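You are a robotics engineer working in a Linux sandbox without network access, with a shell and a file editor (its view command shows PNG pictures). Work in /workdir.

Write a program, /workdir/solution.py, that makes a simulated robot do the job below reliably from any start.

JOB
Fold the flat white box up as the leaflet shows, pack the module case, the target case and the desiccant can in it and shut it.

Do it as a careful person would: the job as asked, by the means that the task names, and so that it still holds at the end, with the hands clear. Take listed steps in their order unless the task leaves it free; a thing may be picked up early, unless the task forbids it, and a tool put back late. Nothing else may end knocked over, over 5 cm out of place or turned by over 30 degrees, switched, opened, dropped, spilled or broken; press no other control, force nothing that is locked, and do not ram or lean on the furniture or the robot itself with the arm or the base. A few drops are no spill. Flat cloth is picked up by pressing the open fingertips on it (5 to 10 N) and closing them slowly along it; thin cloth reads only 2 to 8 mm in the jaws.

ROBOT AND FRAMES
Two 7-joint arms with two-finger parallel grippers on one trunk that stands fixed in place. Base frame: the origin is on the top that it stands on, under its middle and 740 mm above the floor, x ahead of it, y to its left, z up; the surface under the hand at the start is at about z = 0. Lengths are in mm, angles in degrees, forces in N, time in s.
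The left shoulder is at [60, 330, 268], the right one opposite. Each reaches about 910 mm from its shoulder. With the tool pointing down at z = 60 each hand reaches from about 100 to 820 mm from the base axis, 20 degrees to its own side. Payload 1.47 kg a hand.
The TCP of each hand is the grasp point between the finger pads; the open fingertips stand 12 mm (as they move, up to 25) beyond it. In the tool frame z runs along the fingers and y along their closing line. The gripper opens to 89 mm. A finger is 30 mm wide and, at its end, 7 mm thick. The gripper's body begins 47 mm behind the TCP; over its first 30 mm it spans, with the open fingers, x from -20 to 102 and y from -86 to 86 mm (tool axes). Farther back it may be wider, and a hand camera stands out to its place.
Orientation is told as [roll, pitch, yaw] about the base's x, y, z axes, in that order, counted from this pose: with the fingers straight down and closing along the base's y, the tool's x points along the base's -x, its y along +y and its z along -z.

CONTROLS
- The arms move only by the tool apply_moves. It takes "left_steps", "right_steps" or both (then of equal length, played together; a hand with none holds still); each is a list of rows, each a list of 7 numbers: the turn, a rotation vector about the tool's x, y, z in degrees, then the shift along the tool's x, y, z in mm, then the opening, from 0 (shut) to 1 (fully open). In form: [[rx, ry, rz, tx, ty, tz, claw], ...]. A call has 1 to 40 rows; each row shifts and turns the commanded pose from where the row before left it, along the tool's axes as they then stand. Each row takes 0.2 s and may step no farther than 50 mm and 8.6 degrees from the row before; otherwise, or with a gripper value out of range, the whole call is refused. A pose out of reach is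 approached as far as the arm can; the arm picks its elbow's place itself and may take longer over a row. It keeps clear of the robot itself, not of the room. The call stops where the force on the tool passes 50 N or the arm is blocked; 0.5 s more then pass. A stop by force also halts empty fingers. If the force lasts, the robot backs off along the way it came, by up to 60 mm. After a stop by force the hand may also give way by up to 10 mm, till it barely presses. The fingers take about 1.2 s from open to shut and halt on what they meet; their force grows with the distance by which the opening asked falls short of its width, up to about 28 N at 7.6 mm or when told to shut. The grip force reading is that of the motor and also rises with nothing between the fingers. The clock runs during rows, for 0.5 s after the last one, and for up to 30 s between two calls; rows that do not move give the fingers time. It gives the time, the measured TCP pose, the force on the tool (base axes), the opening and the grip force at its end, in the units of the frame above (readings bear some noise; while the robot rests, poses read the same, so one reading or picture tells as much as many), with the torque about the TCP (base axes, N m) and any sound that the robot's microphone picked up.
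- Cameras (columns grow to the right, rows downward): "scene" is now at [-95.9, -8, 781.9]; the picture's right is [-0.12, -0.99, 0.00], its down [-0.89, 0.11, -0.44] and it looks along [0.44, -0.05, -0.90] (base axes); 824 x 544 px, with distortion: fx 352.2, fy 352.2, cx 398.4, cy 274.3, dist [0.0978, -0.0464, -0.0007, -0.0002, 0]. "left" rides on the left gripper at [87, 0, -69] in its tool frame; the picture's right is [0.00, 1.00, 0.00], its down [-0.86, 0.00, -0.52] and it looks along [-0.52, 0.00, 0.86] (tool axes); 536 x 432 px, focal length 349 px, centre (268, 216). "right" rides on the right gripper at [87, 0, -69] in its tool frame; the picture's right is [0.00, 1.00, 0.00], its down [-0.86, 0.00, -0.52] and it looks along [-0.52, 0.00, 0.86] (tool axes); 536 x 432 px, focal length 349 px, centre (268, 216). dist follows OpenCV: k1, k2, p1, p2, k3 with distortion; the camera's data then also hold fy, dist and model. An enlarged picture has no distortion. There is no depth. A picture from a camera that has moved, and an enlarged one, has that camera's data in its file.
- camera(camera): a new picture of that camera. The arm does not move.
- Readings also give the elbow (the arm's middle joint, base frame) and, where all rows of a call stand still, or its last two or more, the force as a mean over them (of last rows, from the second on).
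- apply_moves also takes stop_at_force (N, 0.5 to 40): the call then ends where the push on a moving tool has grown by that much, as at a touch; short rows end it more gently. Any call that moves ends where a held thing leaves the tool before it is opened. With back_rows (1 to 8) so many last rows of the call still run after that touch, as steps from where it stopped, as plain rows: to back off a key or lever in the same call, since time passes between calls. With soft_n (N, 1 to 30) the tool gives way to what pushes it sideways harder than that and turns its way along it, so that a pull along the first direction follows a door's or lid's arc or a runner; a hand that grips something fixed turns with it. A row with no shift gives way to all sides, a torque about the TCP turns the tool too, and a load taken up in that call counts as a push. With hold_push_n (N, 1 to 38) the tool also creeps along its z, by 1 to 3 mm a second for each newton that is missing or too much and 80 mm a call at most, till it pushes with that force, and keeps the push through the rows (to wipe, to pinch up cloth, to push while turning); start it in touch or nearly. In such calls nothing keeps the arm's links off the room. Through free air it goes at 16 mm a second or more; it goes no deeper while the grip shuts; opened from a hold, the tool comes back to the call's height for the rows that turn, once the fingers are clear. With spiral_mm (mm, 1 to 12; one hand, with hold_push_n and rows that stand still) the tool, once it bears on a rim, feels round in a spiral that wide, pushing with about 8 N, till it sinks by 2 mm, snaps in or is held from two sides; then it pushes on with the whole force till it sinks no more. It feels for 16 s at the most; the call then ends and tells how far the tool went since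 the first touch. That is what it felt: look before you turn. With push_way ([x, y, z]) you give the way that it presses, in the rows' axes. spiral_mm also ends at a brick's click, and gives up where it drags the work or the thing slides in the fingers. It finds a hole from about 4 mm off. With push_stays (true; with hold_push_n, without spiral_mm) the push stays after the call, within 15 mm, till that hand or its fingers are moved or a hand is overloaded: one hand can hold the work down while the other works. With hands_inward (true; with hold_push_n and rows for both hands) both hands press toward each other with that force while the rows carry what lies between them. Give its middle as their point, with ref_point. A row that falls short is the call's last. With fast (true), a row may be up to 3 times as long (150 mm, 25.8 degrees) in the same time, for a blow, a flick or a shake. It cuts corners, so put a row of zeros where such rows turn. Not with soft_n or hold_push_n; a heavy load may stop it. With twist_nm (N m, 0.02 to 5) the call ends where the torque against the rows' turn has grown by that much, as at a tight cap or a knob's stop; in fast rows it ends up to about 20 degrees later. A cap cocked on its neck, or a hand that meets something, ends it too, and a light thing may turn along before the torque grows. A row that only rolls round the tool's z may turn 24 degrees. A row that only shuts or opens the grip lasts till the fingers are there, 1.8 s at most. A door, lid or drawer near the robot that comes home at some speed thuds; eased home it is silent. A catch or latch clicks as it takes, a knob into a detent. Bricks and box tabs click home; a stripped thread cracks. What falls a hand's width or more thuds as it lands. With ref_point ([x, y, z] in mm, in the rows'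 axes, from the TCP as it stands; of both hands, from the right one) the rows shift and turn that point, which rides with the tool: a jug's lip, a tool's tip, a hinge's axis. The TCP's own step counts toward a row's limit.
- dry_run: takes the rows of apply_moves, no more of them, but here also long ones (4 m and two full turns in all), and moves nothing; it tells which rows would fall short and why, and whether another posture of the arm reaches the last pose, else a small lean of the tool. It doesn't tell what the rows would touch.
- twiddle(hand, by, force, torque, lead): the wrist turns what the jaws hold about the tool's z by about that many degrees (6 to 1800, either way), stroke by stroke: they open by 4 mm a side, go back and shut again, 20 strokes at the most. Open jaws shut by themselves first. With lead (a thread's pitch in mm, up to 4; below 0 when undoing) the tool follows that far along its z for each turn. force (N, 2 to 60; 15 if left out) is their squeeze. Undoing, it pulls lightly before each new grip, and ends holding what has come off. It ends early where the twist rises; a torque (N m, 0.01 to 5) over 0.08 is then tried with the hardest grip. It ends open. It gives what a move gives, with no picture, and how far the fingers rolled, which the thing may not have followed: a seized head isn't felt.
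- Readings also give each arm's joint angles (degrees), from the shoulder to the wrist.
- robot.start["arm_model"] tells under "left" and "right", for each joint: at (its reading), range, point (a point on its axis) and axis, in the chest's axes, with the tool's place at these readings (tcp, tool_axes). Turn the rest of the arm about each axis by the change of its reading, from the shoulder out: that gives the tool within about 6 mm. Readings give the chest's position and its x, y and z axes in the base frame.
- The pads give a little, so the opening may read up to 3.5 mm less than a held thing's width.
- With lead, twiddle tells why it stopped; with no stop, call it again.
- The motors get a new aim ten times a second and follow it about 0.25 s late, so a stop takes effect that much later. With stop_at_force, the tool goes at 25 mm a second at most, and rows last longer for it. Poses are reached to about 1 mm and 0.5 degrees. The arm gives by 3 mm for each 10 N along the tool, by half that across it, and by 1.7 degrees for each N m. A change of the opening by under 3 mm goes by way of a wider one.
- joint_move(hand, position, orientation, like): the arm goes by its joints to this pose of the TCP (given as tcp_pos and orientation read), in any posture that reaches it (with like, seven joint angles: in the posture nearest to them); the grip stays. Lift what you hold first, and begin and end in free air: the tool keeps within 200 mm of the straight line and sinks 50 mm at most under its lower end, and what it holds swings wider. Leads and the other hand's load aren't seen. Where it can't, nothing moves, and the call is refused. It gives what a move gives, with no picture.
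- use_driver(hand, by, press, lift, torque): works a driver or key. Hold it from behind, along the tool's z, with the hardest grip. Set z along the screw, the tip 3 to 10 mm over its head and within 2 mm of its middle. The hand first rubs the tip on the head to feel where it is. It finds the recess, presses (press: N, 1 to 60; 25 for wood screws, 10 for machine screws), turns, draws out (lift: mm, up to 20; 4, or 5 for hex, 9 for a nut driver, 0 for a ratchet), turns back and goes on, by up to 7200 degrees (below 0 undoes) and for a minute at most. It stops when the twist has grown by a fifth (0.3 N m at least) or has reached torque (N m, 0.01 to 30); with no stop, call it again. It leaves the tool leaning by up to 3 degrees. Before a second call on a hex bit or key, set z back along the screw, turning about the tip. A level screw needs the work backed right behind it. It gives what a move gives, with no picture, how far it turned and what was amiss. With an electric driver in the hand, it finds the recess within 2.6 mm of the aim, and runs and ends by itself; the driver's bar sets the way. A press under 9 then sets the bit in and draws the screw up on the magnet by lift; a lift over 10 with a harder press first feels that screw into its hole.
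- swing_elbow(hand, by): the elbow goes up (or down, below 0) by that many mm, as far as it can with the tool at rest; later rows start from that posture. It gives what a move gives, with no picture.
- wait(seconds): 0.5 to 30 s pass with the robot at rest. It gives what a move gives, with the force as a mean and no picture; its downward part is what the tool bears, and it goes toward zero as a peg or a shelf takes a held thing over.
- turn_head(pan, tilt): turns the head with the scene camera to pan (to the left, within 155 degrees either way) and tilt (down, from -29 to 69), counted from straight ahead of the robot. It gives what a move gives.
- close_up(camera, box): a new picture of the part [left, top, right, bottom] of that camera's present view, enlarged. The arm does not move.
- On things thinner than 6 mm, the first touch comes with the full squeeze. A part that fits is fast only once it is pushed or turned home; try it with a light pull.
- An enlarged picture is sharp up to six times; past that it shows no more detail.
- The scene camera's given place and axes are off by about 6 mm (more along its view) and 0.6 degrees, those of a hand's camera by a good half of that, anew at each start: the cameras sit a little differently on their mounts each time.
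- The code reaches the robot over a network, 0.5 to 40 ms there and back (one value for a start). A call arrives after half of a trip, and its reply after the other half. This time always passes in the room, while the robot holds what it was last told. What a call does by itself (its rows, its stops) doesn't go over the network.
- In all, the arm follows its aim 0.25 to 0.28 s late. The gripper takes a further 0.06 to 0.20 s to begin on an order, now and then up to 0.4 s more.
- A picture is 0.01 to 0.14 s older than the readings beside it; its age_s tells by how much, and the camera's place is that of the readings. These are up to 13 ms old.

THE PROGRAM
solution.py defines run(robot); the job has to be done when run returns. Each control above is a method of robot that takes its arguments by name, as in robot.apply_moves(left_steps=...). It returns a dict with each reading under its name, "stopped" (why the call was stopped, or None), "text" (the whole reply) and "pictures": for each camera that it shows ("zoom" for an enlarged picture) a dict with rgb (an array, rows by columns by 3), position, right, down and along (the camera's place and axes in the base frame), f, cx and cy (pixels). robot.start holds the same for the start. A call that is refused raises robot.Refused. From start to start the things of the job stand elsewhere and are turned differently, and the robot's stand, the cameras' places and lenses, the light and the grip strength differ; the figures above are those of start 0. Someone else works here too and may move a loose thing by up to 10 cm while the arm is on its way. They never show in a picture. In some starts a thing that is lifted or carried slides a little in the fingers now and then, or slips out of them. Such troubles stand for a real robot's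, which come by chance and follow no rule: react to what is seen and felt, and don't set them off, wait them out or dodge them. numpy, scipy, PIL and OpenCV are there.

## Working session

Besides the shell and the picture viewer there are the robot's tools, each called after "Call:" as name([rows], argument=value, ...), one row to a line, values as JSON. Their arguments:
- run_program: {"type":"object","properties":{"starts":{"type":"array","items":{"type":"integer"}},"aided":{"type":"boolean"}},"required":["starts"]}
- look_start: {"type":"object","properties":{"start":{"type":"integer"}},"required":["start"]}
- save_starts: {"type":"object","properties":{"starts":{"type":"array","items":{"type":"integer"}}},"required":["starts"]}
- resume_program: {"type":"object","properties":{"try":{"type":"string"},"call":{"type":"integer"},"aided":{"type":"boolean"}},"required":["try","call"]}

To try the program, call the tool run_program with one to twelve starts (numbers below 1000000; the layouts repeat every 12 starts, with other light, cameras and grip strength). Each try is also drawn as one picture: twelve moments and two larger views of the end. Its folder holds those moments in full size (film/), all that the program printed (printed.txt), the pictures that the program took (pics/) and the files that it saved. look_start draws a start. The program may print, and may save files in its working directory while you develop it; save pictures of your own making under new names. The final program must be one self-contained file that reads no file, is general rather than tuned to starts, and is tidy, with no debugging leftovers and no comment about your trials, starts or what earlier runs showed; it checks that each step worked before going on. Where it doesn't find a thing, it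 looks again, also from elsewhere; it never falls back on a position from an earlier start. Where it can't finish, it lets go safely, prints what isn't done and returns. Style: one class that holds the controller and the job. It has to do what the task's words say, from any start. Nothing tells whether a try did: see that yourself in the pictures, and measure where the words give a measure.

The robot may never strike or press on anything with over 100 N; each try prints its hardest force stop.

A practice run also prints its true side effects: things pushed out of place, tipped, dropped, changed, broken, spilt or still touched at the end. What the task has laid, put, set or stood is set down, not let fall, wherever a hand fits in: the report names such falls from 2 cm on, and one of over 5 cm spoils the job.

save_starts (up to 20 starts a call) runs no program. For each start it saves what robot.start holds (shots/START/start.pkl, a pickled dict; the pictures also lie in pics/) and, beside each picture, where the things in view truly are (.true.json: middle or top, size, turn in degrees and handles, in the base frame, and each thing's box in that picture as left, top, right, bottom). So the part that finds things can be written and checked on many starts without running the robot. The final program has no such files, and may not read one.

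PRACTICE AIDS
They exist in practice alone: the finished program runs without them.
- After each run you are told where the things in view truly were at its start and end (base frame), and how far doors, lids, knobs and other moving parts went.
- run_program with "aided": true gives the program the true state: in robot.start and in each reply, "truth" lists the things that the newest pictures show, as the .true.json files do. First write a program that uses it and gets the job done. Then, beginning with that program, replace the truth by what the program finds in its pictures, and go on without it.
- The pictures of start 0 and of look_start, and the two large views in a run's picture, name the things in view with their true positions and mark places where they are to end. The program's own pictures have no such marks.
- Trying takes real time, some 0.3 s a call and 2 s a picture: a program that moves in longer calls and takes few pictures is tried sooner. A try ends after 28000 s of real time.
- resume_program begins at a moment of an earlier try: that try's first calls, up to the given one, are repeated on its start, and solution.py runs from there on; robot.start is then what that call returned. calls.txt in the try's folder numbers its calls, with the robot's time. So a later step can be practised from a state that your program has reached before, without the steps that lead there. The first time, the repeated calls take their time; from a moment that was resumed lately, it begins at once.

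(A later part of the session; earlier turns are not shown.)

```bash
cd /workdir && cat p0_head.py p1_motion.py
```

```text
import re
from contextlib import suppress
from itertools import product

import cv2
import numpy as np
from scipy import ndimage
from scipy.optimize import least_squares
from scipy.spatial.distance import cdist
from scipy.spatial.transform import Rotation

HANDS = ("left", "right")
TRIES = 3
DOWN = np.diag([-1.0, 1.0, -1.0])
UP = np.array([0.0, 0.0, 1.0])
OPEN = 89.0
WRIST = 247.0
TWIST = {"left": 24.0, "right": 0.0}
MAST = np.array([(45, 0, 70)] + [(0, 0, z) for z in range(0, 600, 25)])

# The fingers (mm)
PLATE = 6.1
BAR = 12.7
BAR_START = 8.0
HALF_FINGER = 15.5

# The blank (mm); a runs across it and b from its front to its lid, both from the middle of the floor
CARD = 3.2
SIDE = 86.6
END = 81.6
WALL = 39.1
EAR = 78.3
WING = 82.5
LID = 152.8
LID_TOP = 222.2
LID_PLANE = 87.0
RIM = WALL + CARD / 2
FRONT_EDGE = [(0, -164), (30, -164), (30, -167), (65, -167), (65, -164), (81, -164), (83.5, -127.8)]
SIDE_EDGE = [(89.6, -128.2), (113.5, -128.2), (123.7, -108), (123.7, -78.3), (125.7, -78.3), (125.7, 78.3),
             (123.7, 78.3), (123.7, 104), (113.5, 124), (90, 124)]
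LID_EDGE = [(90, 128.6), (95.3, 132.4), (101, 139), (106.7, 147.7), (113.3, 160.5), (113.3, 254.5), (83.7, 266),
            (82.5, 273.4), (77.5, 273.4), (66, 303.8), (0, 303.8)]
TRAY_EDGE = [(0, -84), (88.8, -84), (88.8, 78)]

# The ways of a fingertip that lifts a side and the inner wall: (out from the crease, up, push on the edge)
SIDE_LIFT = [(39.1, 2.5, 19), (38.1, 8.5, 19), (35.1, 17, 19), (30.8, 23.5, 18), (23, 28, 17), (13.7, 34, 16),
             (3.4, 37, 15)]
ROLL_LIFT = [(43, 1.5, 14), (42, 11, 14), (40, 19, 13), (37.5, 25, 12), (31, 32.5, 9.5), (23.3, 37, 8), (14.5, 39.5, 7)]
ROLL_PUSH = [(47, 2), (44, 7), (39, 13), (31, 17), (22, 13), (14, 6.5), (6, 7), (0, 8.5), (-8, 10.5)]

# The things to pack: their size, the size of their label or lid, and their place (a, b) in the box (mm)
CAN = "desiccant can"
THINGS = {"module case": dict(size=(104, 52, 20), face=(89.5, 37.5), home=(-38, 5)),
          "target case": dict(size=(70, 48, 22), face=(57, 34.5), home=(36, -19)),
          CAN: dict(size=(29, 29, 26), face=(29, 27.5), home=(36, 45))}
OVER_THINGS = 44.0
OVER_RIM = 62.0

# Places (mm)
WORK = (245.0, 15.0)
LID_SHIFT = (12.0, -85.0)
PACKING = (255.0, 0.0)
ASIDE = (350.0, 370.0, 340.0)
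PARK = {"left": ((320.0, 330.0, 180.0), 245), "right": ((320.0, -220.0, 180.0), 110)}
SURVEY = [(370, 150, 340, 180, -8), (370, -110, 340, 180, -8), (400, -380, 340, 180, -8), (480, -160, 340, 180, -22),
          (480, -440, 340, 180, -22), (330, -540, 340, 180, 0), (400, -250, 340, 270, 0), (400, -450, 340, 90, 0)]
CELL = 2.0
TABLE = np.dstack(np.meshgrid(np.arange(-200, 700, CELL), np.arange(-800, 600, CELL), indexing="ij"))


class Failure(Exception):
    """A step did not work and could not be put right."""


def vec(*values):
    return np.array(values, float)


def turn(axis, degrees):
    return Rotation.from_euler(axis, degrees, degrees=True).as_matrix()


def unit(degrees):
    return vec(np.cos(np.radians(degrees)), np.sin(np.radians(degrees)))


def heading(v):
    return np.degrees(np.arctan2(v[1], v[0]))


def tip_length(width):
    """How far the fingertips stand beyond the TCP at this opening."""
    return np.sqrt(55.0 ** 2 - (width / 2 - 9.0) ** 2) - 29.8


def tool(yaw, lean_a=0.0, lean_b=0.0):
    """Axes of a tool that points down, its wrist leaning toward +a and +b by these angles."""
    return turn("y", lean_a) @ turn("x", -lean_b) @ turn("z", yaw) @ DOWN


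def raised(points, z):
    """Points of the table's plane, lifted to this height."""
    return np.concatenate([points, np.broadcast_to(z, points.shape[:-1])[..., None]], axis=-1)


def placed(points, pose):
    """Points of a thing's own plane, for the thing at this (x, y, yaw)."""
    return np.asarray(points) @ turn("z", pose[2])[:2, :2].T + pose[:2]


def along_edges(*edges):
    """Points and outward normals along these (corners, side), where side -1 mirrors the corners."""
    points, normals = [], []
    for corners, side in edges:
        for start, end in zip(np.array(corners), np.array(corners[1:])):
            length = np.linalg.norm(end - start)
            way = (end - start) / length
            for step in np.arange(3, length - 2.9, 3):
                points.append((start + step * way) * (side, 1))
                normals.append((side * way[1], -way[0]))
    return np.array(points), np.array(normals)


def both(corners):
    return (corners, 1), (corners, -1)


def cells(points):
    """The indices of the table's cells under these points."""
    index = np.clip(np.rint((points - TABLE[0, 0]) / CELL), 0, np.array(TABLE.shape[:2]) - 1).astype(int)
    return index[..., 0], index[..., 1]


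def distance_to(taken):
    """For each cell of the table, how far the nearest taken one is; below zero inside of them."""
    return CELL * (ndimage.distance_transform_edt(~taken) - ndimage.distance_transform_edt(taken))


def covered(corners):
    """The cells of the table under this polygon."""
    polygon = np.int32(np.column_stack(cells(corners)[::-1]))
    return cv2.fillPoly(np.zeros(TABLE.shape[:2], np.uint8), [polygon], 1) > 0


def rectangle(length, width):
    return np.array([(1, 1), (-1, 1), (-1, -1), (1, -1)]) * (length / 2, width / 2)


def rim(length, width):
    corners = rectangle(length, width)
    return np.linspace(corners, np.roll(corners, 1, axis=0), 8).reshape(-1, 2)


class BoxPacker:
    def __init__(self, robot):
        self.robot = robot
        self.state = robot.start
        self.models = robot.start["arm_model"]
        self.chest = vec(*robot.start["chest position"])
        self.bias = {h: np.zeros(3) for h in HANDS}
        self.mount = {h: np.zeros(6) for h in HANDS}
        self.aim = {h: self.pose(h) + (min(OPEN, self.state[h + "_width"]),) for h in HANDS}
        self.holder = self.strain = self.load = None
        self.box = None
        self.flat_sides, self.flat_wings = [1, -1], [1, -1]
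        self.flat_front = True
        self.tray = False
        self.things, self.placed = {}, set()
        self.wall = np.inf
        self.work = self.taken = self.leaflet = None

    # ---------------------------------------------------------------- motion

    def call(self, name, **args):
        reply = getattr(self.robot, name)(**args)
        if "left_tcp_pos" in reply:
            self.state = reply
        return reply

    def pose(self, hand):
        return self.bias[hand] + self.state[hand + "_tcp_pos"], turn("xyz", self.state[hand + "_orientation"]) @ DOWN

    def force(self, hand):
        return vec(*self.state[hand + "_force"])

    def move_both(self, paths, step=25.0, angle=8.0, laden=False, **options):
        """Leads each hand through its waypoints (place, axes, opening), in step with the other."""
        tracks = {h: [self.aim[h]] for h in paths}
        for goals in zip(*paths.values()):
            starts = [tracks[h][-1] for h in paths]
            turns = [Rotation.from_matrix(s[1].T @ g[1]).as_rotvec() for s, g in zip(starts, goals)]
            count = max(max(np.linalg.norm(g[0] - s[0]) / step, np.degrees(np.linalg.norm(t)) / angle)
                        for s, g, t in zip(starts, goals, turns))
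            count = max(1, int(np.ceil(count - 1e-6)))
            for hand, s, g, t in zip(paths, starts, goals, turns):
                tracks[hand] += [(s[0] + k * (g[0] - s[0]), s[1] @ Rotation.from_rotvec(k * t).as_matrix(),
                                  s[2] + k * (g[2] - s[2])) for k in np.arange(1, count + 1) / count]
        for first in range(0, len(next(iter(tracks.values()))) - 1, 40):
            parts = {h: track[first:first + 41] for h, track in tracks.items()}
            rows = {h + "_steps": [self.row(a, b) for a, b in zip(part, part[1:])] for h, part in parts.items()}
            reply = self.call("apply_moves", **rows, **options)
            self.aim.update({h: part[-1] for h, part in parts.items()})
            if reply["stopped"] or "as far as the arm can" in reply["text"]:
                self.settle(*paths)
                stop = re.search(r"row (\d+).*left the tool", reply["stopped"] or "")
                if stop and not laden:
                    if self.holder not in (None, *paths):
                        self.press(self.holder, *self.strain)
                    rest = {h: track[first + int(stop[1]):] for h, track in tracks.items()}
                    return self.move_both(rest, step, angle, **options)
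                return reply["stopped"] or "the arm fell short"
        return None

    def settle(self, *hands):
        """Takes the measured pose as the one that the next rows start from."""
        self.aim.update({h: self.pose(h) + self.aim[h][2:] for h in hands})

    @staticmethod
    def row(start, goal):
        spin = Rotation.from_matrix(start[1].T @ goal[1]).as_rotvec(degrees=True)
        return [float(x) for x in (*spin, *(start[1].T @ (goal[0] - start[0])), np.clip(goal[2] / OPEN, 0, 1))]

    def move(self, hand, *waypoints, **options):
        stopped = self.move_both({hand: waypoints}, **options)
        if stopped:
            raise Failure(f"the {hand} hand was held up: {stopped}")

    def feel(self, hand, waypoint, force=2.0, step=1.0):
        """Moves toward the waypoint till the hand touches something, and tells whether it did."""
        return bool(self.move_both({hand: [waypoint]}, step, stop_at_force=force))

    def grip(self, hand, width):
        return self.move(hand, self.aim[hand][:2] + (width,))

    def shifted(self, hand, shift):
        place, axes, width = self.aim[hand]
        return place + shift, axes, width

    def shoulder(self, hand):
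        return self.chest + self.models[hand]["point"][0]

    def chain(self, hand, joints):
        """The TCP, the tool's axes, and a point and the axis of each joint, at these joint angles."""
        model = self.models[hand]
        spin, shift, points, axes = np.eye(3), self.chest, [], []
        for point, axis, angle in zip(np.array(model["point"]), np.array(model["axis"]), joints - vec(*model["at"])):
            points.append(spin @ point + shift)
            axes.append(spin @ axis)
            step = Rotation.from_rotvec(axis * angle, degrees=True).as_matrix()
            shift, spin = shift + spin @ (point - step @ point), spin @ step
        return spin @ model["tcp"] + shift, spin @ np.transpose(model["tool_axes"]), np.array(points), np.array(axes)

    def posture(self, hand, place, axes):
        """Joint angles that give this pose with the elbow upright."""
        sign, twist = np.sign(self.models[hand]["axis"][0][2]), TWIST[hand]
        joints = vec(sign * heading(place - WRIST * axes[:, 2] - self.shoulder(hand)) - twist, -10, twist, 120, 0, 70, 0)
        joints[6] = sign * heading(self.chain(hand, joints)[1].T @ axes[:, 0])
        for _ in range(40):
            tcp, now, points, hinges = self.chain(hand, joints)
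            error = np.r_[place - tcp, 300 * Rotation.from_matrix(axes @ now.T).as_rotvec()]
            jacobian = np.vstack([np.cross(hinges, tcp - points).T, 300 * hinges.T])
            jacobian[:, 2] = 0
            step = np.degrees(jacobian.T @ np.linalg.solve(jacobian @ jacobian.T + 100 * np.eye(6), error))
            joints += step * 20 / max(20, np.abs(step).max())
            if np.abs(step).max() < 0.1:
                break
        joints[6] = (joints[6] + 180) % 360 - 180
        return joints

    def body(self, hand, waypoint):
        """The elbow, and points along the middle of the arm, the hand and its camera, at this waypoint."""
        place, axes, _ = waypoint
        joints = self.chain(hand, self.posture(hand, place, axes))[2]
        spine = [joints[0] * (1, 1, 0), *joints[[0, 3, 5]],
                 *place + np.array([(0, 0, -WRIST), (0, 0, -65), (60, 0, -65)]) @ axes.T]
        return joints[3], np.linspace(spine[:-1], spine[1:], 12).reshape(-1, 3)

    def jump(self, hand, place, axes):
        """Goes by the joints to a pose in free air, ending with the elbow upright."""
        angles = Rotation.from_matrix(axes @ DOWN).as_euler("xyz", degrees=True)
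        self.call("joint_move", hand=hand, position=place.tolist(), orientation=angles.tolist(),
                  like=self.posture(hand, place, axes).tolist())
        self.settle(hand)
        if np.linalg.norm(self.aim[hand][0] - place) > 10:
            raise Failure(f"the {hand} arm could not be brought round")

    def raise_elbow(self, hand):
        """Brings the elbow back up where the moves have twisted the upper arm."""
        joints = vec(*self.state[hand + "_joint angles"])
        if abs(joints[2] - TWIST[hand]) > 20 and abs(joints[2]) > 12:
            goal = self.posture(hand, *self.pose(hand))
            now, wanted = (self.chain(hand, each)[2][3, 2] for each in (joints, goal))
            with suppress(self.robot.Refused):
                self.call("swing_elbow", hand=hand, by=float(wanted - now + 20 * (joints[2] * goal[2] <= 0)))
            self.settle(hand)

    def bearing(self, hand, waypoint):
        """A waypoint's yaw, lean and opening, the yaw counted so that the wrist's stop is never crossed."""
        place, axes, width = waypoint
        lean = Rotation.align_vectors([axes[:, 2]], [-UP])[0]
        stop = heading(place - WRIST * axes[:, 2] - self.shoulder(hand))
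        yaw = stop + (heading(-lean.inv().apply(axes[:, 0])) - stop) % 360
        return vec(yaw, *lean.as_rotvec(degrees=True) @ tool(yaw), width)

    def route(self, hand, goal, height):
        """Waypoints that lead straight to above the goal, no lower than this, and keep off the arm's own base."""
        base, ends = self.shoulder(hand)[:2], (self.aim[hand], goal)
        start, end = (vec(*(w[0][:2] - base), max(w[0][2], height), *self.bearing(hand, w)) for w in ends)
        count = int(max(np.linalg.norm((end - start)[:3]) / 34, np.linalg.norm((end - start)[3:7]) / 7.5)) + 2
        bulge = abs(heading(end) - heading(start)) * np.sin(np.linspace(0, np.pi, count))
        radii = np.minimum(np.linspace(np.hypot(*start[:2]), np.hypot(*end[:2]), count) + bulge / 2, 300)
        return [(vec(*(base + p[:2] * max(1, radius / np.hypot(*p[:2]))), p[2]),
                 tool(p[3]) @ Rotation.from_rotvec(p[4:7], degrees=True).as_matrix(), p[7])
                for p, radius in zip(np.linspace(start, end, count), radii)]

    def off_wall(self, waypoint):
        """How far the hand keeps from the wall behind the table at this waypoint."""
        place, axes, width = waypoint
        half = max(55, 42 + width / 2)
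        corners = np.array([(102, 25, -62), (20, half, -50), (-20, half, -50), (-55, 30, -100)])
        return self.wall - place[0] - (np.vstack([corners, corners * (1, -1, 1)]) @ axes[0]).max()

    def travel(self, hand, goal, height=95.0, **options):
        """Goes to the goal through free air in legs, as the errors of relative steps add up."""
        route = [(w[0] + (min(0, self.off_wall(w)), 0, 0), *w[1:]) for w in self.route(hand, goal, height)]
        legs = len(route) // 7 + 1
        for k in range(legs):
            self.move(hand, *route[k * len(route) // legs:(k + 1) * len(route) // legs], step=37, **options)
            self.settle(hand)
            self.raise_elbow(hand)
        self.move(hand, route[-1], goal, **options)

    def park(self, hand, height=130.0):
        """Brings the hand, open, to where it waits with its camera on the work place."""
        place, yaw = PARK[hand]
        if np.linalg.norm(self.aim[hand][0] - place) > 5:
            self.travel(hand, (vec(*place), tool(yaw), OPEN), height)
            if abs(self.state[hand + "_joint angles"][2] - TWIST[hand]) > 10:
                with suppress(self.robot.Refused):
                    self.jump(hand, vec(*place), tool(yaw))

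    def give_way(self):
        """Lifts the left hand clear of all that the right one may have to reach."""
        if self.aim["left"][0][2] < 320:
            self.park("left")
            self.travel("left", (vec(*ASIDE), tool(PARK["left"][1]), 0.0))
```

```bash
cd /workdir && cat p2_see.py
```

```text
    # ---------------------------------------------------------------- seeing

    def snapshot(self, hand):
        """A picture from the hand's camera; "green" is above zero on the mat, "cut" on the card's brown edges."""
        picture = self.call("camera", camera=hand)["pictures"][hand]
        rgb = cv2.GaussianBlur(np.float32(picture["rgb"]), (0, 0), 0.7) + 4
        r, g, b = cv2.split(rgb)
        green = np.minimum.reduce([np.log(g * g / (r * b)) - 0.3, 2 * np.log(g / np.maximum(r, b)) - 0.16, g / 42 - 1])
        level = np.median(g[green > 0]) if (green > 0).mean() > 0.02 else 0.7 * np.median(g)
        cut = cv2.morphologyEx(np.log(r / b), cv2.MORPH_TOPHAT, np.ones((11, 11)))
        return dict(hand=hand, rgb=rgb, green=green, cut=cut, light=rgb.min(2) / level, orange=(r > 1.45 * g) & (g > b),
                    axes=np.column_stack([picture[key] for key in ("right", "down", "along")]),
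                    eye=vec(*picture["position"]), f=picture["f"], centre=vec(picture["cx"], picture["cy"]) - 0.5)

    def look_from(self, x, y, z, yaw=180, lean=0, hand="right"):
        self.travel(hand, (vec(x, y, z), tool(yaw, lean), OPEN))
        return self.snapshot(hand)

    def camera(self, view):
        mount = self.mount[view["hand"]]
        return (view["eye"] + self.bias[view["hand"]] + view["axes"] @ mount[:3],
                view["axes"] @ Rotation.from_rotvec(mount[3:], degrees=True).as_matrix())

    def project(self, view, points):
        eye, axes = self.camera(view)
        local = (points - eye) @ axes
        return view["centre"] + view["f"] * local[..., :2] / np.maximum(local[..., 2:], 1)

    def cast(self, view, pixels, z):
        """Where the rays through these pixels meet the level z."""
        eye, axes = self.camera(view)
        rays = raised((pixels - view["centre"]) / view["f"], 1) @ axes.T
        return eye[:2] + rays[:, :2] * ((z - eye[2]) / np.minimum(rays[:, 2], -0.01))[:, None]

    def sample(self, view, layer, points):
        """What a layer of the view holds at these points of the room; zero outside the picture."""
        pixels = np.array(self.project(view, points), np.float32, ndmin=3)
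        return cv2.remap(view[layer], pixels, None, cv2.INTER_LINEAR).squeeze()

    def outline(self):
        """Points, normals and the height of those edges of the box that stand out against the mat by now."""
        if self.tray:
            return *along_edges(*both(TRAY_EDGE)), RIM
        edges = [*both(LID_EDGE), *both(FRONT_EDGE) * self.flat_front, *[(SIDE_EDGE, s) for s in self.flat_sides]]
        return *along_edges(*edges), CARD

    def search_box(self, views):
        """Fits the outline where it has most card inside it and most mat outside, trying it either way round."""
        points, normals, z = self.outline()
        table = raised(TABLE[::2, ::2], z)
        mat = np.any([self.sample(view, "green", table) > 0 for view in views], axis=0)
        light = np.max([self.sample(view, "light", table) for view in views], axis=0)
        card = (light > (0.2 if self.tray else 0.9)) & ~mat

        def best_place(yaw):
            kernel = np.zeros((171, 171), np.float32)
            for out in (-20, -16, -12, -8, -4, 4, 8, 12, 16, 20):
                index = np.rint(placed(points + out * normals, (0, 0, yaw)) / (2 * CELL)).astype(int) + 85
                np.add.at(kernel, tuple(index.T), -np.sign(out))
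            score = cv2.filter2D(np.float32(card) - mat, -1, kernel, borderType=cv2.BORDER_CONSTANT)
            return score.max(), *table.reshape(-1, 3)[score.argmax(), :2], yaw

        ranges = [range(-60, 61, 4)] if self.tray else [range(-88, 92, 4), range(92, 272, 4)]
        fits = [self.fit_box(views, vec(*max(map(best_place, yaws))[1:])) for yaws in ranges]
        return max(fits, key=lambda fit: fit[1])

    def edge_pixels(self, view, pose, reach):
        """Which of the outline's points the view shows within this reach, at which pixels, and how high they lie.

        Of a wall that faces the camera it is the foot that stands out against the mat."""
        points, normals, z = self.outline()
        eye = (view["eye"][:2] - pose[:2]) @ turn("z", pose[2])[:2, :2]
        z = np.where(((eye - points) * normals).sum(1) > 0, CARD, z)
        steps = np.linspace(-reach, reach, 41)
        across = raised(placed(points[:, None] + steps[:, None] * normals[:, None], pose), z[:, None])
        card = 2 - np.tanh(8 * self.sample(view, "green", across)) if self.tray else self.sample(view, "light", across)
        inside, outside = (self.sample(view, "green", raised(placed(points + out * normals, pose), z)) > 0
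                           for out in (-reach, reach + 3))
        seen = outside & ~inside & (card[:, 0] > 1.25 * card[:, -1])
        drop = card[:, :-2] - card[:, 2:]
        weights = np.maximum(drop - 0.6 * drop.max(1, keepdims=True), 1e-9)
        out = (weights @ steps[1:-1] / weights.sum(1))[:, None]
        return seen, self.project(view, raised(placed(points + out * normals, pose), z))[seen], z[seen]

    def fit_box(self, views, pose, calibrate=False):
        """Fits the outline to the views, and with it the camera's seat on the hand if asked to.

        Gives the pose and the share of the outline that was seen to agree with it."""
        points, normals, _ = self.outline()
        hand = views[0]["hand"]

        def gaps(values):
            if calibrate:
                self.mount[hand] = values[3:].copy()
            corners, ways = placed(points, values[:3]), placed(normals, (0, 0, values[2]))
            return np.concatenate([((self.cast(view, pixels, z) - corners[seen]) * ways[seen]).sum(1)
                                   for view, (seen, pixels, z) in zip(views, found)]
                                  + [(values[:3] - pose) / 100, self.mount[hand] / (4, 4, 4, 0.4, 0.4, 0.4)])

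        values = np.r_[pose, self.mount[hand] if calibrate else ()]
        for reach in (14, 8, 5, 4):
            found = [self.edge_pixels(view, values[:3], reach) for view in views]
            values = least_squares(gaps, values, loss="soft_l1", f_scale=reach / 10).x
        seen = np.concatenate([np.flatnonzero(each[0]) for each in found])
        return values[:3], len(set(seen[np.abs(gaps(values)[:len(seen)]) < 2])) / len(points)

    def above_box(self, ahead, aside):
        """A place for a look, so far from the middle of the box, that is clear of the mast and the leaflet."""
        return np.clip(placed((0, 0 if self.tray else 60), self.box) + (ahead, aside), (230, -130), (330, 160))

    def locate(self):
        """Finds the box anew, from above where it last was or else from elsewhere, and gives that view."""
        if self.box[1] > 60:
            self.give_way()
        for elsewhere in SURVEY[:3]:
            spot = self.above_box(55, 0)
            views = [self.look_from(*spot, 300)]
            pose, share = self.search_box(views)
            self.note(f"located {pose} {share:.2f}")
            if share < 0.55:
                self.give_way()
                pose, share = self.search_box(views + [self.look_from(*elsewhere)])
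                self.note(f"located again {pose} {share:.2f}")
            if share > 0.4:
                self.box = pose
                if np.linalg.norm(self.above_box(55, 0) - spot) < 30:
                    return views[0]
            self.give_way()
        raise Failure("the box was not found")

    def calibrate(self, hand, views):
        """Finds how the hand's camera sits from these and more views of the blank, and gives the blank's pose."""
        for ahead, aside, yaw in ((20, 60, 270), (55, 40, 180), (55, -90, 180), (20, -70, 100)):
            views.append(self.look_from(*self.above_box(ahead, aside), 210, yaw, hand=hand))
        pose, share = self.fit_box(views, self.box, calibrate=True)
        self.note(f"calibrated {hand} {pose} {share:.2f} {self.mount[hand]}")
        if share < 0.6 or np.abs(self.mount[hand]).max() > 20:
            self.mount[hand] = np.zeros(6)
            raise Failure(f"the {hand} camera's views of the blank do not agree")
        return pose

    def check_in_place(self):
        """Makes sure that no camera sees the mat where the box is meant to be."""
        points, normals, z = self.outline()
        inside = raised(placed(points - 5 * normals, self.box), z)
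        for hand in HANDS:
            if self.mount[hand].any() and (self.sample(self.snapshot(hand), "green", inside) > 0).sum() > 8:
                raise Failure("the box has shifted")

    def shows_mat(self, view, start, end):
        """Whether the view has the mat behind this line of the box's frame."""
        points = np.linspace(start, end, 15) @ self.axes.T + (*self.box[:2], 0)
        return np.mean(self.sample(view, "green", points) > 0) > 0.6

    def spot(self, view, name, floor=0.0):
        """The (x, y, yaw) of the thing, if the view shows all of its label or lid."""
        height, face = floor + THINGS[name]["size"][2], THINGS[name]["face"]
        r, _, b = cv2.split(view["rgb"])
        can = name == CAN
        mask = view["orange"] if can else (view["light"] > 0.85) & (b < 1.15 * r) & (view["green"] < 0)
        for contour in cv2.findContours(np.uint8(mask), cv2.RETR_LIST, cv2.CHAIN_APPROX_NONE)[0]:
            if cv2.contourArea(contour, oriented=True) > -100:
                continue
            points = np.float32(self.cast(view, contour[:, 0], height))
            middle, size, yaw = cv2.minAreaRect(points)
            if not np.allclose(sorted(size, reverse=True), face, rtol=0.05, atol=2.5):
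                continue
            pose = vec(*middle, yaw + 90 * (size[0] < size[1]))
            border = raised(placed(rim(face[0] + 7, face[1] + 7), pose), height)
            red, _, blue = np.median(self.sample(view, "rgb", border), axis=0)
            dark = np.median(self.sample(view, "light", border)) < 0.5
            filled = cv2.contourArea(cv2.convexHull(points)) / np.prod(size)
            if 0.74 < filled < 0.87 if can else filled > 0.92 and (dark if name == "module case" else blue > 1.25 * red):
                return pose
        return None

    def spot_lying(self, view):
        """The can's place and the heading of its lid, if the view shows it lying on its side on the mat."""
        solid = ndimage.binary_opening((view["green"] < 0) & (view["light"] > 0.3) | view["orange"])
        labels = ndimage.label(np.pad(solid[2:-2, 2:-2], 2, constant_values=True))[0]
        for label in np.unique(labels[solid & view["orange"]]):
            points = self.cast(view, np.argwhere(labels == label)[:, ::-1], THINGS[CAN]["size"][0] / 2)
            lid = view["orange"][labels == label]
            middle, radius = cv2.minEnclosingCircle(np.float32(points))
            self.note(f"lying {middle} {radius:.1f} {lid.mean():.2f}") if 12 < radius < 40 else None
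            if 17 < radius < 25 and 0.04 < lid.mean() < 0.5:
                return vec(*middle, heading(points[lid].mean(0) - points.mean(0)))
        return None

    def spot_in(self, views, name):
        """The thing's pose in the nearest of the views that show it."""
        found = [(view, self.spot(view, name)) for view in views]
        found = [(np.linalg.norm(pose[:2] - view["eye"][:2]), *pose) for view, pose in found if pose is not None]
        return vec(*min(found)[1:]) if found else None

    def footprint(self, name, margin=0.0):
        length, width, _ = THINGS[name]["size"]
        return covered(placed(rectangle(length + 2 * margin, width + 2 * margin), self.things[name]))

    def chart(self, views):
        """Notes which cells of the table are taken by the leaflet and by whatever else has to stay as it is."""
        mat, thin = np.zeros((2, *TABLE.shape[:2]), bool)
        for view in views:
            dark = view["light"] < 0.72 * cv2.morphologyEx(view["light"], cv2.MORPH_CLOSE, np.ones((9, 9)))
            amid_mat = cv2.blur(np.float32(view["green"] > 0), (21, 21)) > 0.7
            view["thin"] = cv2.dilate(np.float32(dark & amid_mat), None)
            mat |= self.sample(view, "green", raised(TABLE, 0)) > 0.05
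            thin |= self.sample(view, "thin", raised(TABLE, 1)) > 0.5
        x, y = TABLE.transpose(2, 0, 1)
        mat = ndimage.binary_opening(mat, iterations=2)
        self.wall = x[mat.sum(1) > 0.3 * mat.sum(1).max()].max() + 2 * CELL
        half = np.array(FRONT_EDGE + SIDE_EDGE + LID_EDGE)
        blank = distance_to(covered(placed(np.vstack([half, half[::-1] * (-1, 1)]), self.box))) < 12
        loose = np.any([blank] + [self.footprint(name, 20) for name in self.things], axis=0)
        self.taken = (thin | ~mat) & ~loose & (x > 150) & ((y < 300) | (x > 330))
        on_mat = covered(cv2.convexHull(np.float32(TABLE[mat]))[:, 0])
        self.leaflet = distance_to(distance_to(distance_to(self.taken & on_mat) < -50) < 60)

    def room(self, but=None):
        """For each cell of the table, how far it is from all that lies there but the box and this thing."""
        return distance_to(np.any([self.taken] + [self.footprint(n) for n in self.things if n != but], axis=0))

    def survey(self):
        """Looks the table over for the blank, the three things and the free room."""
        for hand, place, axes in (("left", ASIDE, tool(PARK["left"][1])), ("right", (400, -380, 340), tool(180))):
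            self.move(hand, self.shifted(hand, UP * max(0, 330 - self.aim[hand][0][2]))[:2] + (0.0,))
            self.jump(hand, vec(*place), axes)
        views = [self.look_from(*spot) for spot in SURVEY[4::-1]]
        self.box, _ = self.search_box(views)
        self.box = self.calibrate("right", views)
        for spot in SURVEY[5:]:
            if any(self.spot_in(views, name) is None for name in THINGS):
                views.append(self.look_from(*spot))
        self.things = {name: self.spot_in(views, name) for name in THINGS}
        for name, pose in self.things.items():
            if pose is None:
                raise Failure(f"the {name} was not found")
        self.chart(views)
```

```bash
cd /workdir && cat p3_fold.py
```

```text
    # ---------------------------------------------------------------- the box's frame

    @property
    def axes(self):
        return turn("z", self.box[2])

    def at(self, a, b, z, axes, width=0.0, point=(0.0, 0.0)):
        """The waypoint that puts this point of the fingertips' plane at (a, b, z) of the box."""
        place = vec(a, b, z) - axes @ vec(*point, tip_length(width))
        return vec(*self.box[:2], 0) + self.axes @ place, self.axes @ axes, width

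    def where(self, hand):
        """Where the middle between the fingertips is now, in the box's frame."""
        place, axes = self.pose(hand)
        return (place + axes[:, 2] * tip_length(self.state[hand + "_width"]) - vec(*self.box[:2], 0)) @ self.axes

    def pin(self, hand, a, b, axes, push, height=85.0, brace=0.0):
        """Holds the box's floor down with shut fingers."""
        self.travel(hand, self.at(a, b, height - 30, axes), height)
        self.check_in_place()
        self.move(hand, self.at(a, b, CARD + 12, axes), step=15)
        self.move(hand, self.at(a, b, CARD, axes), step=3)
        self.press(hand, push, brace)
        self.check_in_place()

    def press(self, hand, push, brace=0.0):
        """Strains the arm, by and by, till it pushes down with this force and sideways with this share of it."""
        self.holder, self.strain = hand, (push, brace)
        gain, last = vec(0.25, 0.25, 0.22), 0
        seen = []
        for _ in range(14):
            excess = self.force(hand) - push * (UP - brace)
            seen.append(round(self.force(hand)[2]))
            if -3 < excess[2] < 6 and np.abs(excess[:2]).max() < 4:
                break
            gain, last = np.where(excess * last < -9, gain / 2, gain), excess
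            self.move_both({hand: [self.shifted(hand, np.clip(gain * excess, -2.3, 2.3))] * 3}, 1.2)
        self.note(f"pin {_} {seen}", hand)
        if self.force(hand)[2] < 0.7 * push:
            raise Failure("the box could not be held down")

    def dwell(self, seconds):
        """Gives a bent crease the time to take a set."""
        if self.call("wait", seconds=seconds)["stopped"]:
            raise Failure("a hand was pushed too hard")

    def unpin(self, hand):
        self.holder = None
        place, (_, axes, width) = self.pose(hand)[0], self.aim[hand]
        self.move(hand, (place, axes, width), (place + 12 * UP, axes, width), step=6)
        self.settle(hand)

    # ---------------------------------------------------------------- folding flat panels

    def edge_spot(self, crease, outward, yaw):
        """A function (out, z) that gives the waypoint with a finger's back that far out from the crease."""
        def spot(out, z):
            return self.at(*(crease + (out + PLATE) * outward), z, tool(yaw))
        return spot

    def resistance(self, hand, spot):
        """How hard the hand is pushed away from the crease."""
        return self.force(hand) @ (spot(1, 0)[0] - spot(0, 0)[0])

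    def meet_edge(self, hand, spot, reach, push):
        """Slides a finger over the mat till it presses on a panel's edge with this force.

        Gives how far out the finger is then aimed and how far the arm gives for each newton, or None if the finger
        slipped over the edge."""
        self.move(hand, spot(reach + 5, 20), spot(reach + 5, 6), step=8)
        self.move(hand, spot(reach + 5, 0), step=1.5)
        out = reach - 1
        for _ in range(8):
            self.move(hand, *[self.aim[hand]] * 2, *[spot(out, 0)] * 3, step=1, hold_push_n=2.5)
            (place, axes), aim, force = self.pose(hand), self.aim[hand], self.resistance(hand, spot)
            given = np.linalg.norm((place - aim[0] + tip_length(0) * (axes - aim[1])[:, 2])[:2])
            give = np.clip(given / max(force, 1), 0.25, 0.8)
            self.note(f"squeeze {out - reach:.1f} {given:.1f} {force:.1f}", hand, self.holder)
            if self.where(hand)[2] > 1.7 and force < 0.3 * push:
                break
            out -= np.clip(give * (push - force), -5, 5)
            if abs(push - force) < 2.5:
                return out, give
        return None

    def lift_panel(self, hand, spot, path):
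        """Takes a flat panel up by friction on its edge, through these (out, z, push), as far as that holds."""
        reach, _, push = path[0]
        self.travel(hand, spot(reach + 5, 20), 75)
        touch = self.meet_edge(hand, spot, reach, push)
        if touch:
            out, give = touch
            self.move(hand, *[spot(out + x - reach + give * (push - force), z) for x, z, force in path], step=3)
            self.note("lifted", hand, self.holder)
        self.move(hand, spot(reach + 8, 0.9 * reach), step=8)
        self.settle(hand)
        self.note("rest", hand)

    @staticmethod
    def on_panel(angle, reach, margin=8.0):
        """Where the fingertip has to be (out from the crease, up from it) for its back to bend a panel so far."""
        along, normal = unit(angle), unit(angle - 90)
        step = vec(BAR - PLATE, -BAR_START)
        if angle < 90:
            place = reach * along + step - (0, margin)
        else:
            place = (reach - margin) * along + step + normal * max(0.0, -normal @ step)
        return place + normal * (CARD / 2 - vec(3.0, 1.5))

    def push_over(self, hand, spot, top, seconds):
        """Bends a wall that stands off the table on to this angle for a while, and tells whether it was felt."""
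        self.move(hand, spot(WALL + 8, 20), spot(WALL + 6, 1.5), step=10)
        arc = [self.on_panel(angle, WALL) for angle in np.linspace(20, top, 9)]
        arc = [spot(out, max(1.0, z + CARD / 2)) for out, z in arc]
        self.move(hand, *arc, step=4)
        self.note("bent", *HANDS)
        felt = np.linalg.norm(self.force(hand)) > 3
        if felt:
            self.dwell(seconds)
        self.move(hand, *arc[:2:-1], step=6)
        self.note("after", hand)
        return felt

    # ---------------------------------------------------------------- the sides and their ears

    def stance(self, sides):
        """Chooses which of the sides to raise, the hands' roles and their places, for the most room all round."""
        room, choices = self.room(), []
        for side, (hand, holder), b in product(sides, (HANDS, HANDS[::-1]), (-58, -30, 0, 30, 58)):
            for yaw in (90, 270):
                spot = self.edge_spot(vec(side * SIDE, b), vec(side, 0), yaw)
                ends = [self.margin(hand, spot(out, 35)) for out in (-20, WALL + 7)]
                lifter = np.vstack([body for _, body in ends])
                gap = min(ends[0][0], ends[1][0], 3 * room[cells(spot(WALL + 7 + BAR, 0)[0][:2])] + 15)
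                for pin_yaw, lean in product((0, 90, 180, 270), (-20, -10, 0, 10, 20)) if gap > -20 else ():
                    pin = -64 * side, b, tool(pin_yaw, -5 * side, lean)
                    margin, body = self.margin(holder, self.at(*pin[:2], 35, pin[2]))
                    score = min(gap, margin, cdist(body, lifter).min() - 110, 30) - 0.2 * abs(lean) - 0.02 * abs(b)
                    choices.append((score, side, hand, spot, holder, pin, (yaw, pin_yaw, lean, b, gap, margin)))
        if not choices:
            raise Failure("there is no room to get at the sides")
        best = max(choices, key=lambda choice: choice[0])
        self.note(f"stance {best[0]:.0f} side {best[1]} lifter {best[2]} {np.array(best[6])}")
        return best[1:6]

    def margin(self, hand, waypoint):
        """How much room the arm has to spare at this waypoint, and points along it."""
        place, axes, _ = waypoint
        elbow, body = self.body(hand, waypoint)
        wrist = place - WRIST * axes[:, 2] - self.shoulder(hand)
        from_stop = 180 - abs(self.bearing(hand, waypoint)[0] - heading(wrist) - 180)
        lens = place + axes @ (102, 0, -62)
        return min(440 - elbow[1], np.hypot(*wrist[:2]) - 220, cdist(body, MAST).min() - 75, 2 * from_stop - 15,
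                   self.leaflet[cells(lens[:2])] + 0.4 * lens[2]), body

    def raise_side(self, sides):
        side, hand, spot, holder, pin = self.stance(sides)
        height = 45 if len(self.flat_sides) == 2 else 75
        for each in HANDS[::-1]:
            self.park(each)
        if spot(0, 0)[0][0] < self.box[0]:
            self.travel(hand, spot(WALL + 7, 35), height)
        self.pin(holder, *pin, 29, height, 0.2 * side * self.axes[:, 0])
        for _ in range(TRIES):
            if side in self.flat_sides:
                self.lift_panel(hand, spot, SIDE_LIFT)
            if self.push_over(hand, spot, 141, 10):
                break
        else:
            raise Failure("a side would not come up")
        self.flat_sides = [each for each in self.flat_sides if each != side]
        self.unpin(holder)
        for each in sorted(HANDS, key=lambda h: -self.aim[h][0][0]):
            self.park(each, height if each == holder else 75)

    def plan_slide(self, wrist):
        """Poses that lead the blank to the work place past all else, with room for the wrist over this point of it."""
        places = np.reshape(np.meshgrid(np.arange(80, 330, 10), np.arange(-200, 300, 10)), (2, -1)).T
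        points = along_edges(*both(FRONT_EDGE + SIDE_EDGE + LID_EDGE))[0][::2]
        points[:, 0] = np.clip(points[:, 0], *[side * (130 if side in self.flat_sides else 100) for side in (-1, 1)])
        sheet = np.reshape(np.meshgrid(np.arange(-100, 101, 25), np.arange(-150, 301, 25)), (2, -1)).T
        room, feet = self.room(), [(0, 0)] + [self.shoulder(hand)[:2] for hand in HANDS]
        foot_room = cdist(TABLE.reshape(-1, 2), feet).min(1).reshape(room.shape)
        yaw = (self.box[2] + 90) % 360 - 90
        yaws = np.linspace(yaw, 0, int(max(abs(yaw) / 5, np.linalg.norm(self.box[:2] - self.work[:2]) / 15)) + 3)
        hops, cost, back = cdist(places, places) ** 2, np.sum((places - self.box[:2]) ** 2, axis=1), []
        for yaw in yaws[1:-1]:
            under, hold = cells(places[:, None] + placed(points, (0, 0, yaw))), places + placed(wrist, (0, 0, yaw))
            off_mast, _, off_base = cdist(feet, hold)
            lacks = [14 - room[under].min(1), 105 - off_mast, 85 - hold[:, 0], 250 - off_base]
            overlap = np.maximum(0, 55 - foot_room[cells(places[:, None] + placed(sheet, (0, 0, yaw)))]).sum(1)
            options = cost + 100 * np.sum(np.maximum(0, lacks) ** 2, axis=0) + 10 * overlap + hops
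            back.append(options.argmin(1))
            cost = options.min(1)
        index, path = cdist(places, [self.work[:2]]).argmin(), [self.work[:2]]
        for choice in back[::-1]:
            index = choice[index]
            path.append(places[index])
        path = np.array(path + [self.box[:2]])[::-1]
        path[1:-1] = (path[:-2] + 2 * path[1:-1] + path[2:]) / 4
        return np.column_stack([path, yaws])

    def carry(self):
        """Takes the blank by a standing side and brings it toward the work place, as far as one grip allows."""
        hand = "right"
        side = max({1, -1} - set(self.flat_sides), key=lambda s: s * self.axes[0, 0])
        a, b, lean = side * (SIDE + 2.5), 40, 10 * side
        path = self.plan_slide((a + 4.7 * lean, b))
        path, yaw = (path, 270) if path[0, 2] < 110 else (path[path[:, 2] > 15], 90)
        axes, lifted = tool(yaw, lean), turn("x", 2) @ tool(yaw, lean)
        self.travel(hand, self.at(a + 3 * side, b, 52, axes, 40))
        self.check_in_place()
        if self.feel(hand, self.at(a, b, 18, axes, 40), force=5, step=5):
            raise Failure("the fingers did not go over the side")
        self.move(hand, self.at(a, b, 14, axes))
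        self.pinch(hand, CARD, "the side")
        self.move(hand, self.at(a, b, 31, lifted), step=6)
        waypoints = []
        for self.box in path:
            waypoints.append(self.at(a, b, 31, lifted))
        for leg in np.array_split(np.arange(len(path)), len(path) // 10 + 1):
            self.move(hand, *[waypoints[k] for k in leg], step=10, angle=3, laden=True)
            self.settle(hand)
            self.note("carried", hand)
        self.move(hand, self.at(a, b, 14, axes), step=6)
        self.grip(hand, 30)
        self.move(hand, self.shifted(hand, 50 * UP))

    def pinch(self, hand, thickness, what, within=3.0):
        """Shuts the fingers and makes sure that they hold something of this thickness."""
        self.grip(hand, 0)
        self.note("pinched " + what, hand)
        if not max(1.0, thickness - within) < self.state[hand + "_width"] < thickness + within:
            raise Failure(f"{what} is not between the fingers")

    def astray(self):
        return np.linalg.norm(self.box[:2] - self.work[:2]) > 8 or abs(heading(self.axes[:, 0])) > 3

    def bring_in(self):
        """Sees to it that the blank lies square at the work place, and gives a view of it there."""
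        for _ in range(5):
            view = self.locate()
            if not self.astray():
                return view
            self.carry()
        raise Failure("the blank could not be brought to the work place")

    def side_stands(self, view, side):
        a, z = WALL * unit(58) + (SIDE, CARD / 2)
        return self.shows_mat(view, (side * a, -60, z), (side * a, 60, z))

    def match_hands(self):
        """Has the left hand look at the blank too, so that both hands agree on where it is."""
        for hand in HANDS[::-1]:
            self.park(hand)
        shift = placed((0, 60), self.box) - placed((0, 60), self.calibrate("left", []))
        if np.linalg.norm(shift) > 7:
            self.mount["left"] = np.zeros(6)
            raise Failure("the hands do not agree on where the blank is")
        self.bias["left"][:2] += shift
        self.settle("left")

    def fold_sides(self):
        if len(self.flat_sides) == 2:
            self.raise_side(self.flat_sides)
        for _ in range(4):
            view = self.bring_in()
            if not self.mount["left"].any():
                self.match_hands()
            low = self.flat_sides or [side for side in (1, -1) if not self.side_stands(view, side)]
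            if not low:
                return
            self.raise_side(low)
        raise Failure("the sides do not stay up")

    def ear_angle(self, view, side, end):
        """How far the ear is folded in, by where its cut edge shows; 0 if that is not seen."""
        angles = np.arange(0, 130, 2)
        cos, sin = unit(angles[:, None])
        out, up = np.array([(10, 15, 20, 25, 30, 35, 40), (37, 37, 37, 37, 35.5, 33.5, 31)])
        a, z = np.tensordot(np.column_stack([unit(80), unit(170)]), np.broadcast_arrays(up, out * sin), 1)
        points = np.dstack([side * (a + SIDE), end * (EAR + out * cos), z + CARD / 2])
        scores = self.sample(view, "cut", points @ self.axes.T + (*self.box[:2], 0)).mean(1)
        self.note(f"angle {angles[scores.argmax()]} {scores.max():.2f} {np.median(scores):.2f}")
        return angles[scores.argmax()] if scores.max() > 0.06 else 0

    def fold_ear(self, hand, side, end):
        """Sweeps an ear round with the fingertip ahead and rising, as it jams if it is tipped onto the floor."""
        path = []
        for angle, lean in np.linspace((-30, 9), (146, 0), 10):
            along, normal = vec(-side, end) * unit(90 - angle), vec(side, end) * unit(angle)
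            near = tool(180 + 45 * end, np.interp(angle, (-30, 30, 60), (0, -6, 0)), -lean * end)
            axes = tool(180 + 80 * end, *4 * normal) if side > 0 else near
            reach = max(np.array([(HALF_FINGER, PLATE), (8, BAR)]) @ np.abs(normal @ axes[:2, :2]))
            place = vec(side * (SIDE + 2), end * EAR) + 32 * along + (reach + CARD / 2 - 1) * normal
            path.append(self.at(*place, np.interp(angle, (0, 80, 146), (9, 21, 17)), axes))
        self.travel(hand, path[0], 76)
        if not self.move_both({hand: path}, 5, stop_at_force=7):
            self.note("ear", *HANDS)
            self.dwell(5)
            self.move(hand, *path[:3:-1], step=8)

    def fold_ears(self, end):
        """Folds both ears in at the back (end 1) or at the front (end -1)."""
        hand, holder = HANDS[::end]
        self.hold_blank(holder, 16)
        unfolded = (-1, 1)
        for _ in range(3):
            for side in unfolded:
                self.fold_ear(hand, side, end)
            view = self.look_from(*placed((50, 95 * end), self.box), 190, hand=hand)
            pose, share = self.fit_box([view], self.box)
            self.note(f"refit {pose - self.box} {share:.2f}")
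            if share < 0.15:
                raise Failure("the box has shifted")
            self.box = pose
            unfolded = [side for side in (-1, 1) if self.ear_angle(view, side, end) < 65]
            if not unfolded:
                return
        raise Failure("the ears do not stay in")

    def hold_blank(self, hand, push):
        """Has this hand hold the blank down from its own end, while the other one waits."""
        end = 1 if hand == "left" else -1
        if self.holder == hand:
            return self.press(hand, push)
        if self.holder:
            self.unpin(self.holder)
        elif self.astray():
            self.bring_in()
        self.park(HANDS[::end][1], 80)
        self.pin(hand, self.off_middle(), 25 * end, tool(180, 0, 19 * end), push)
```

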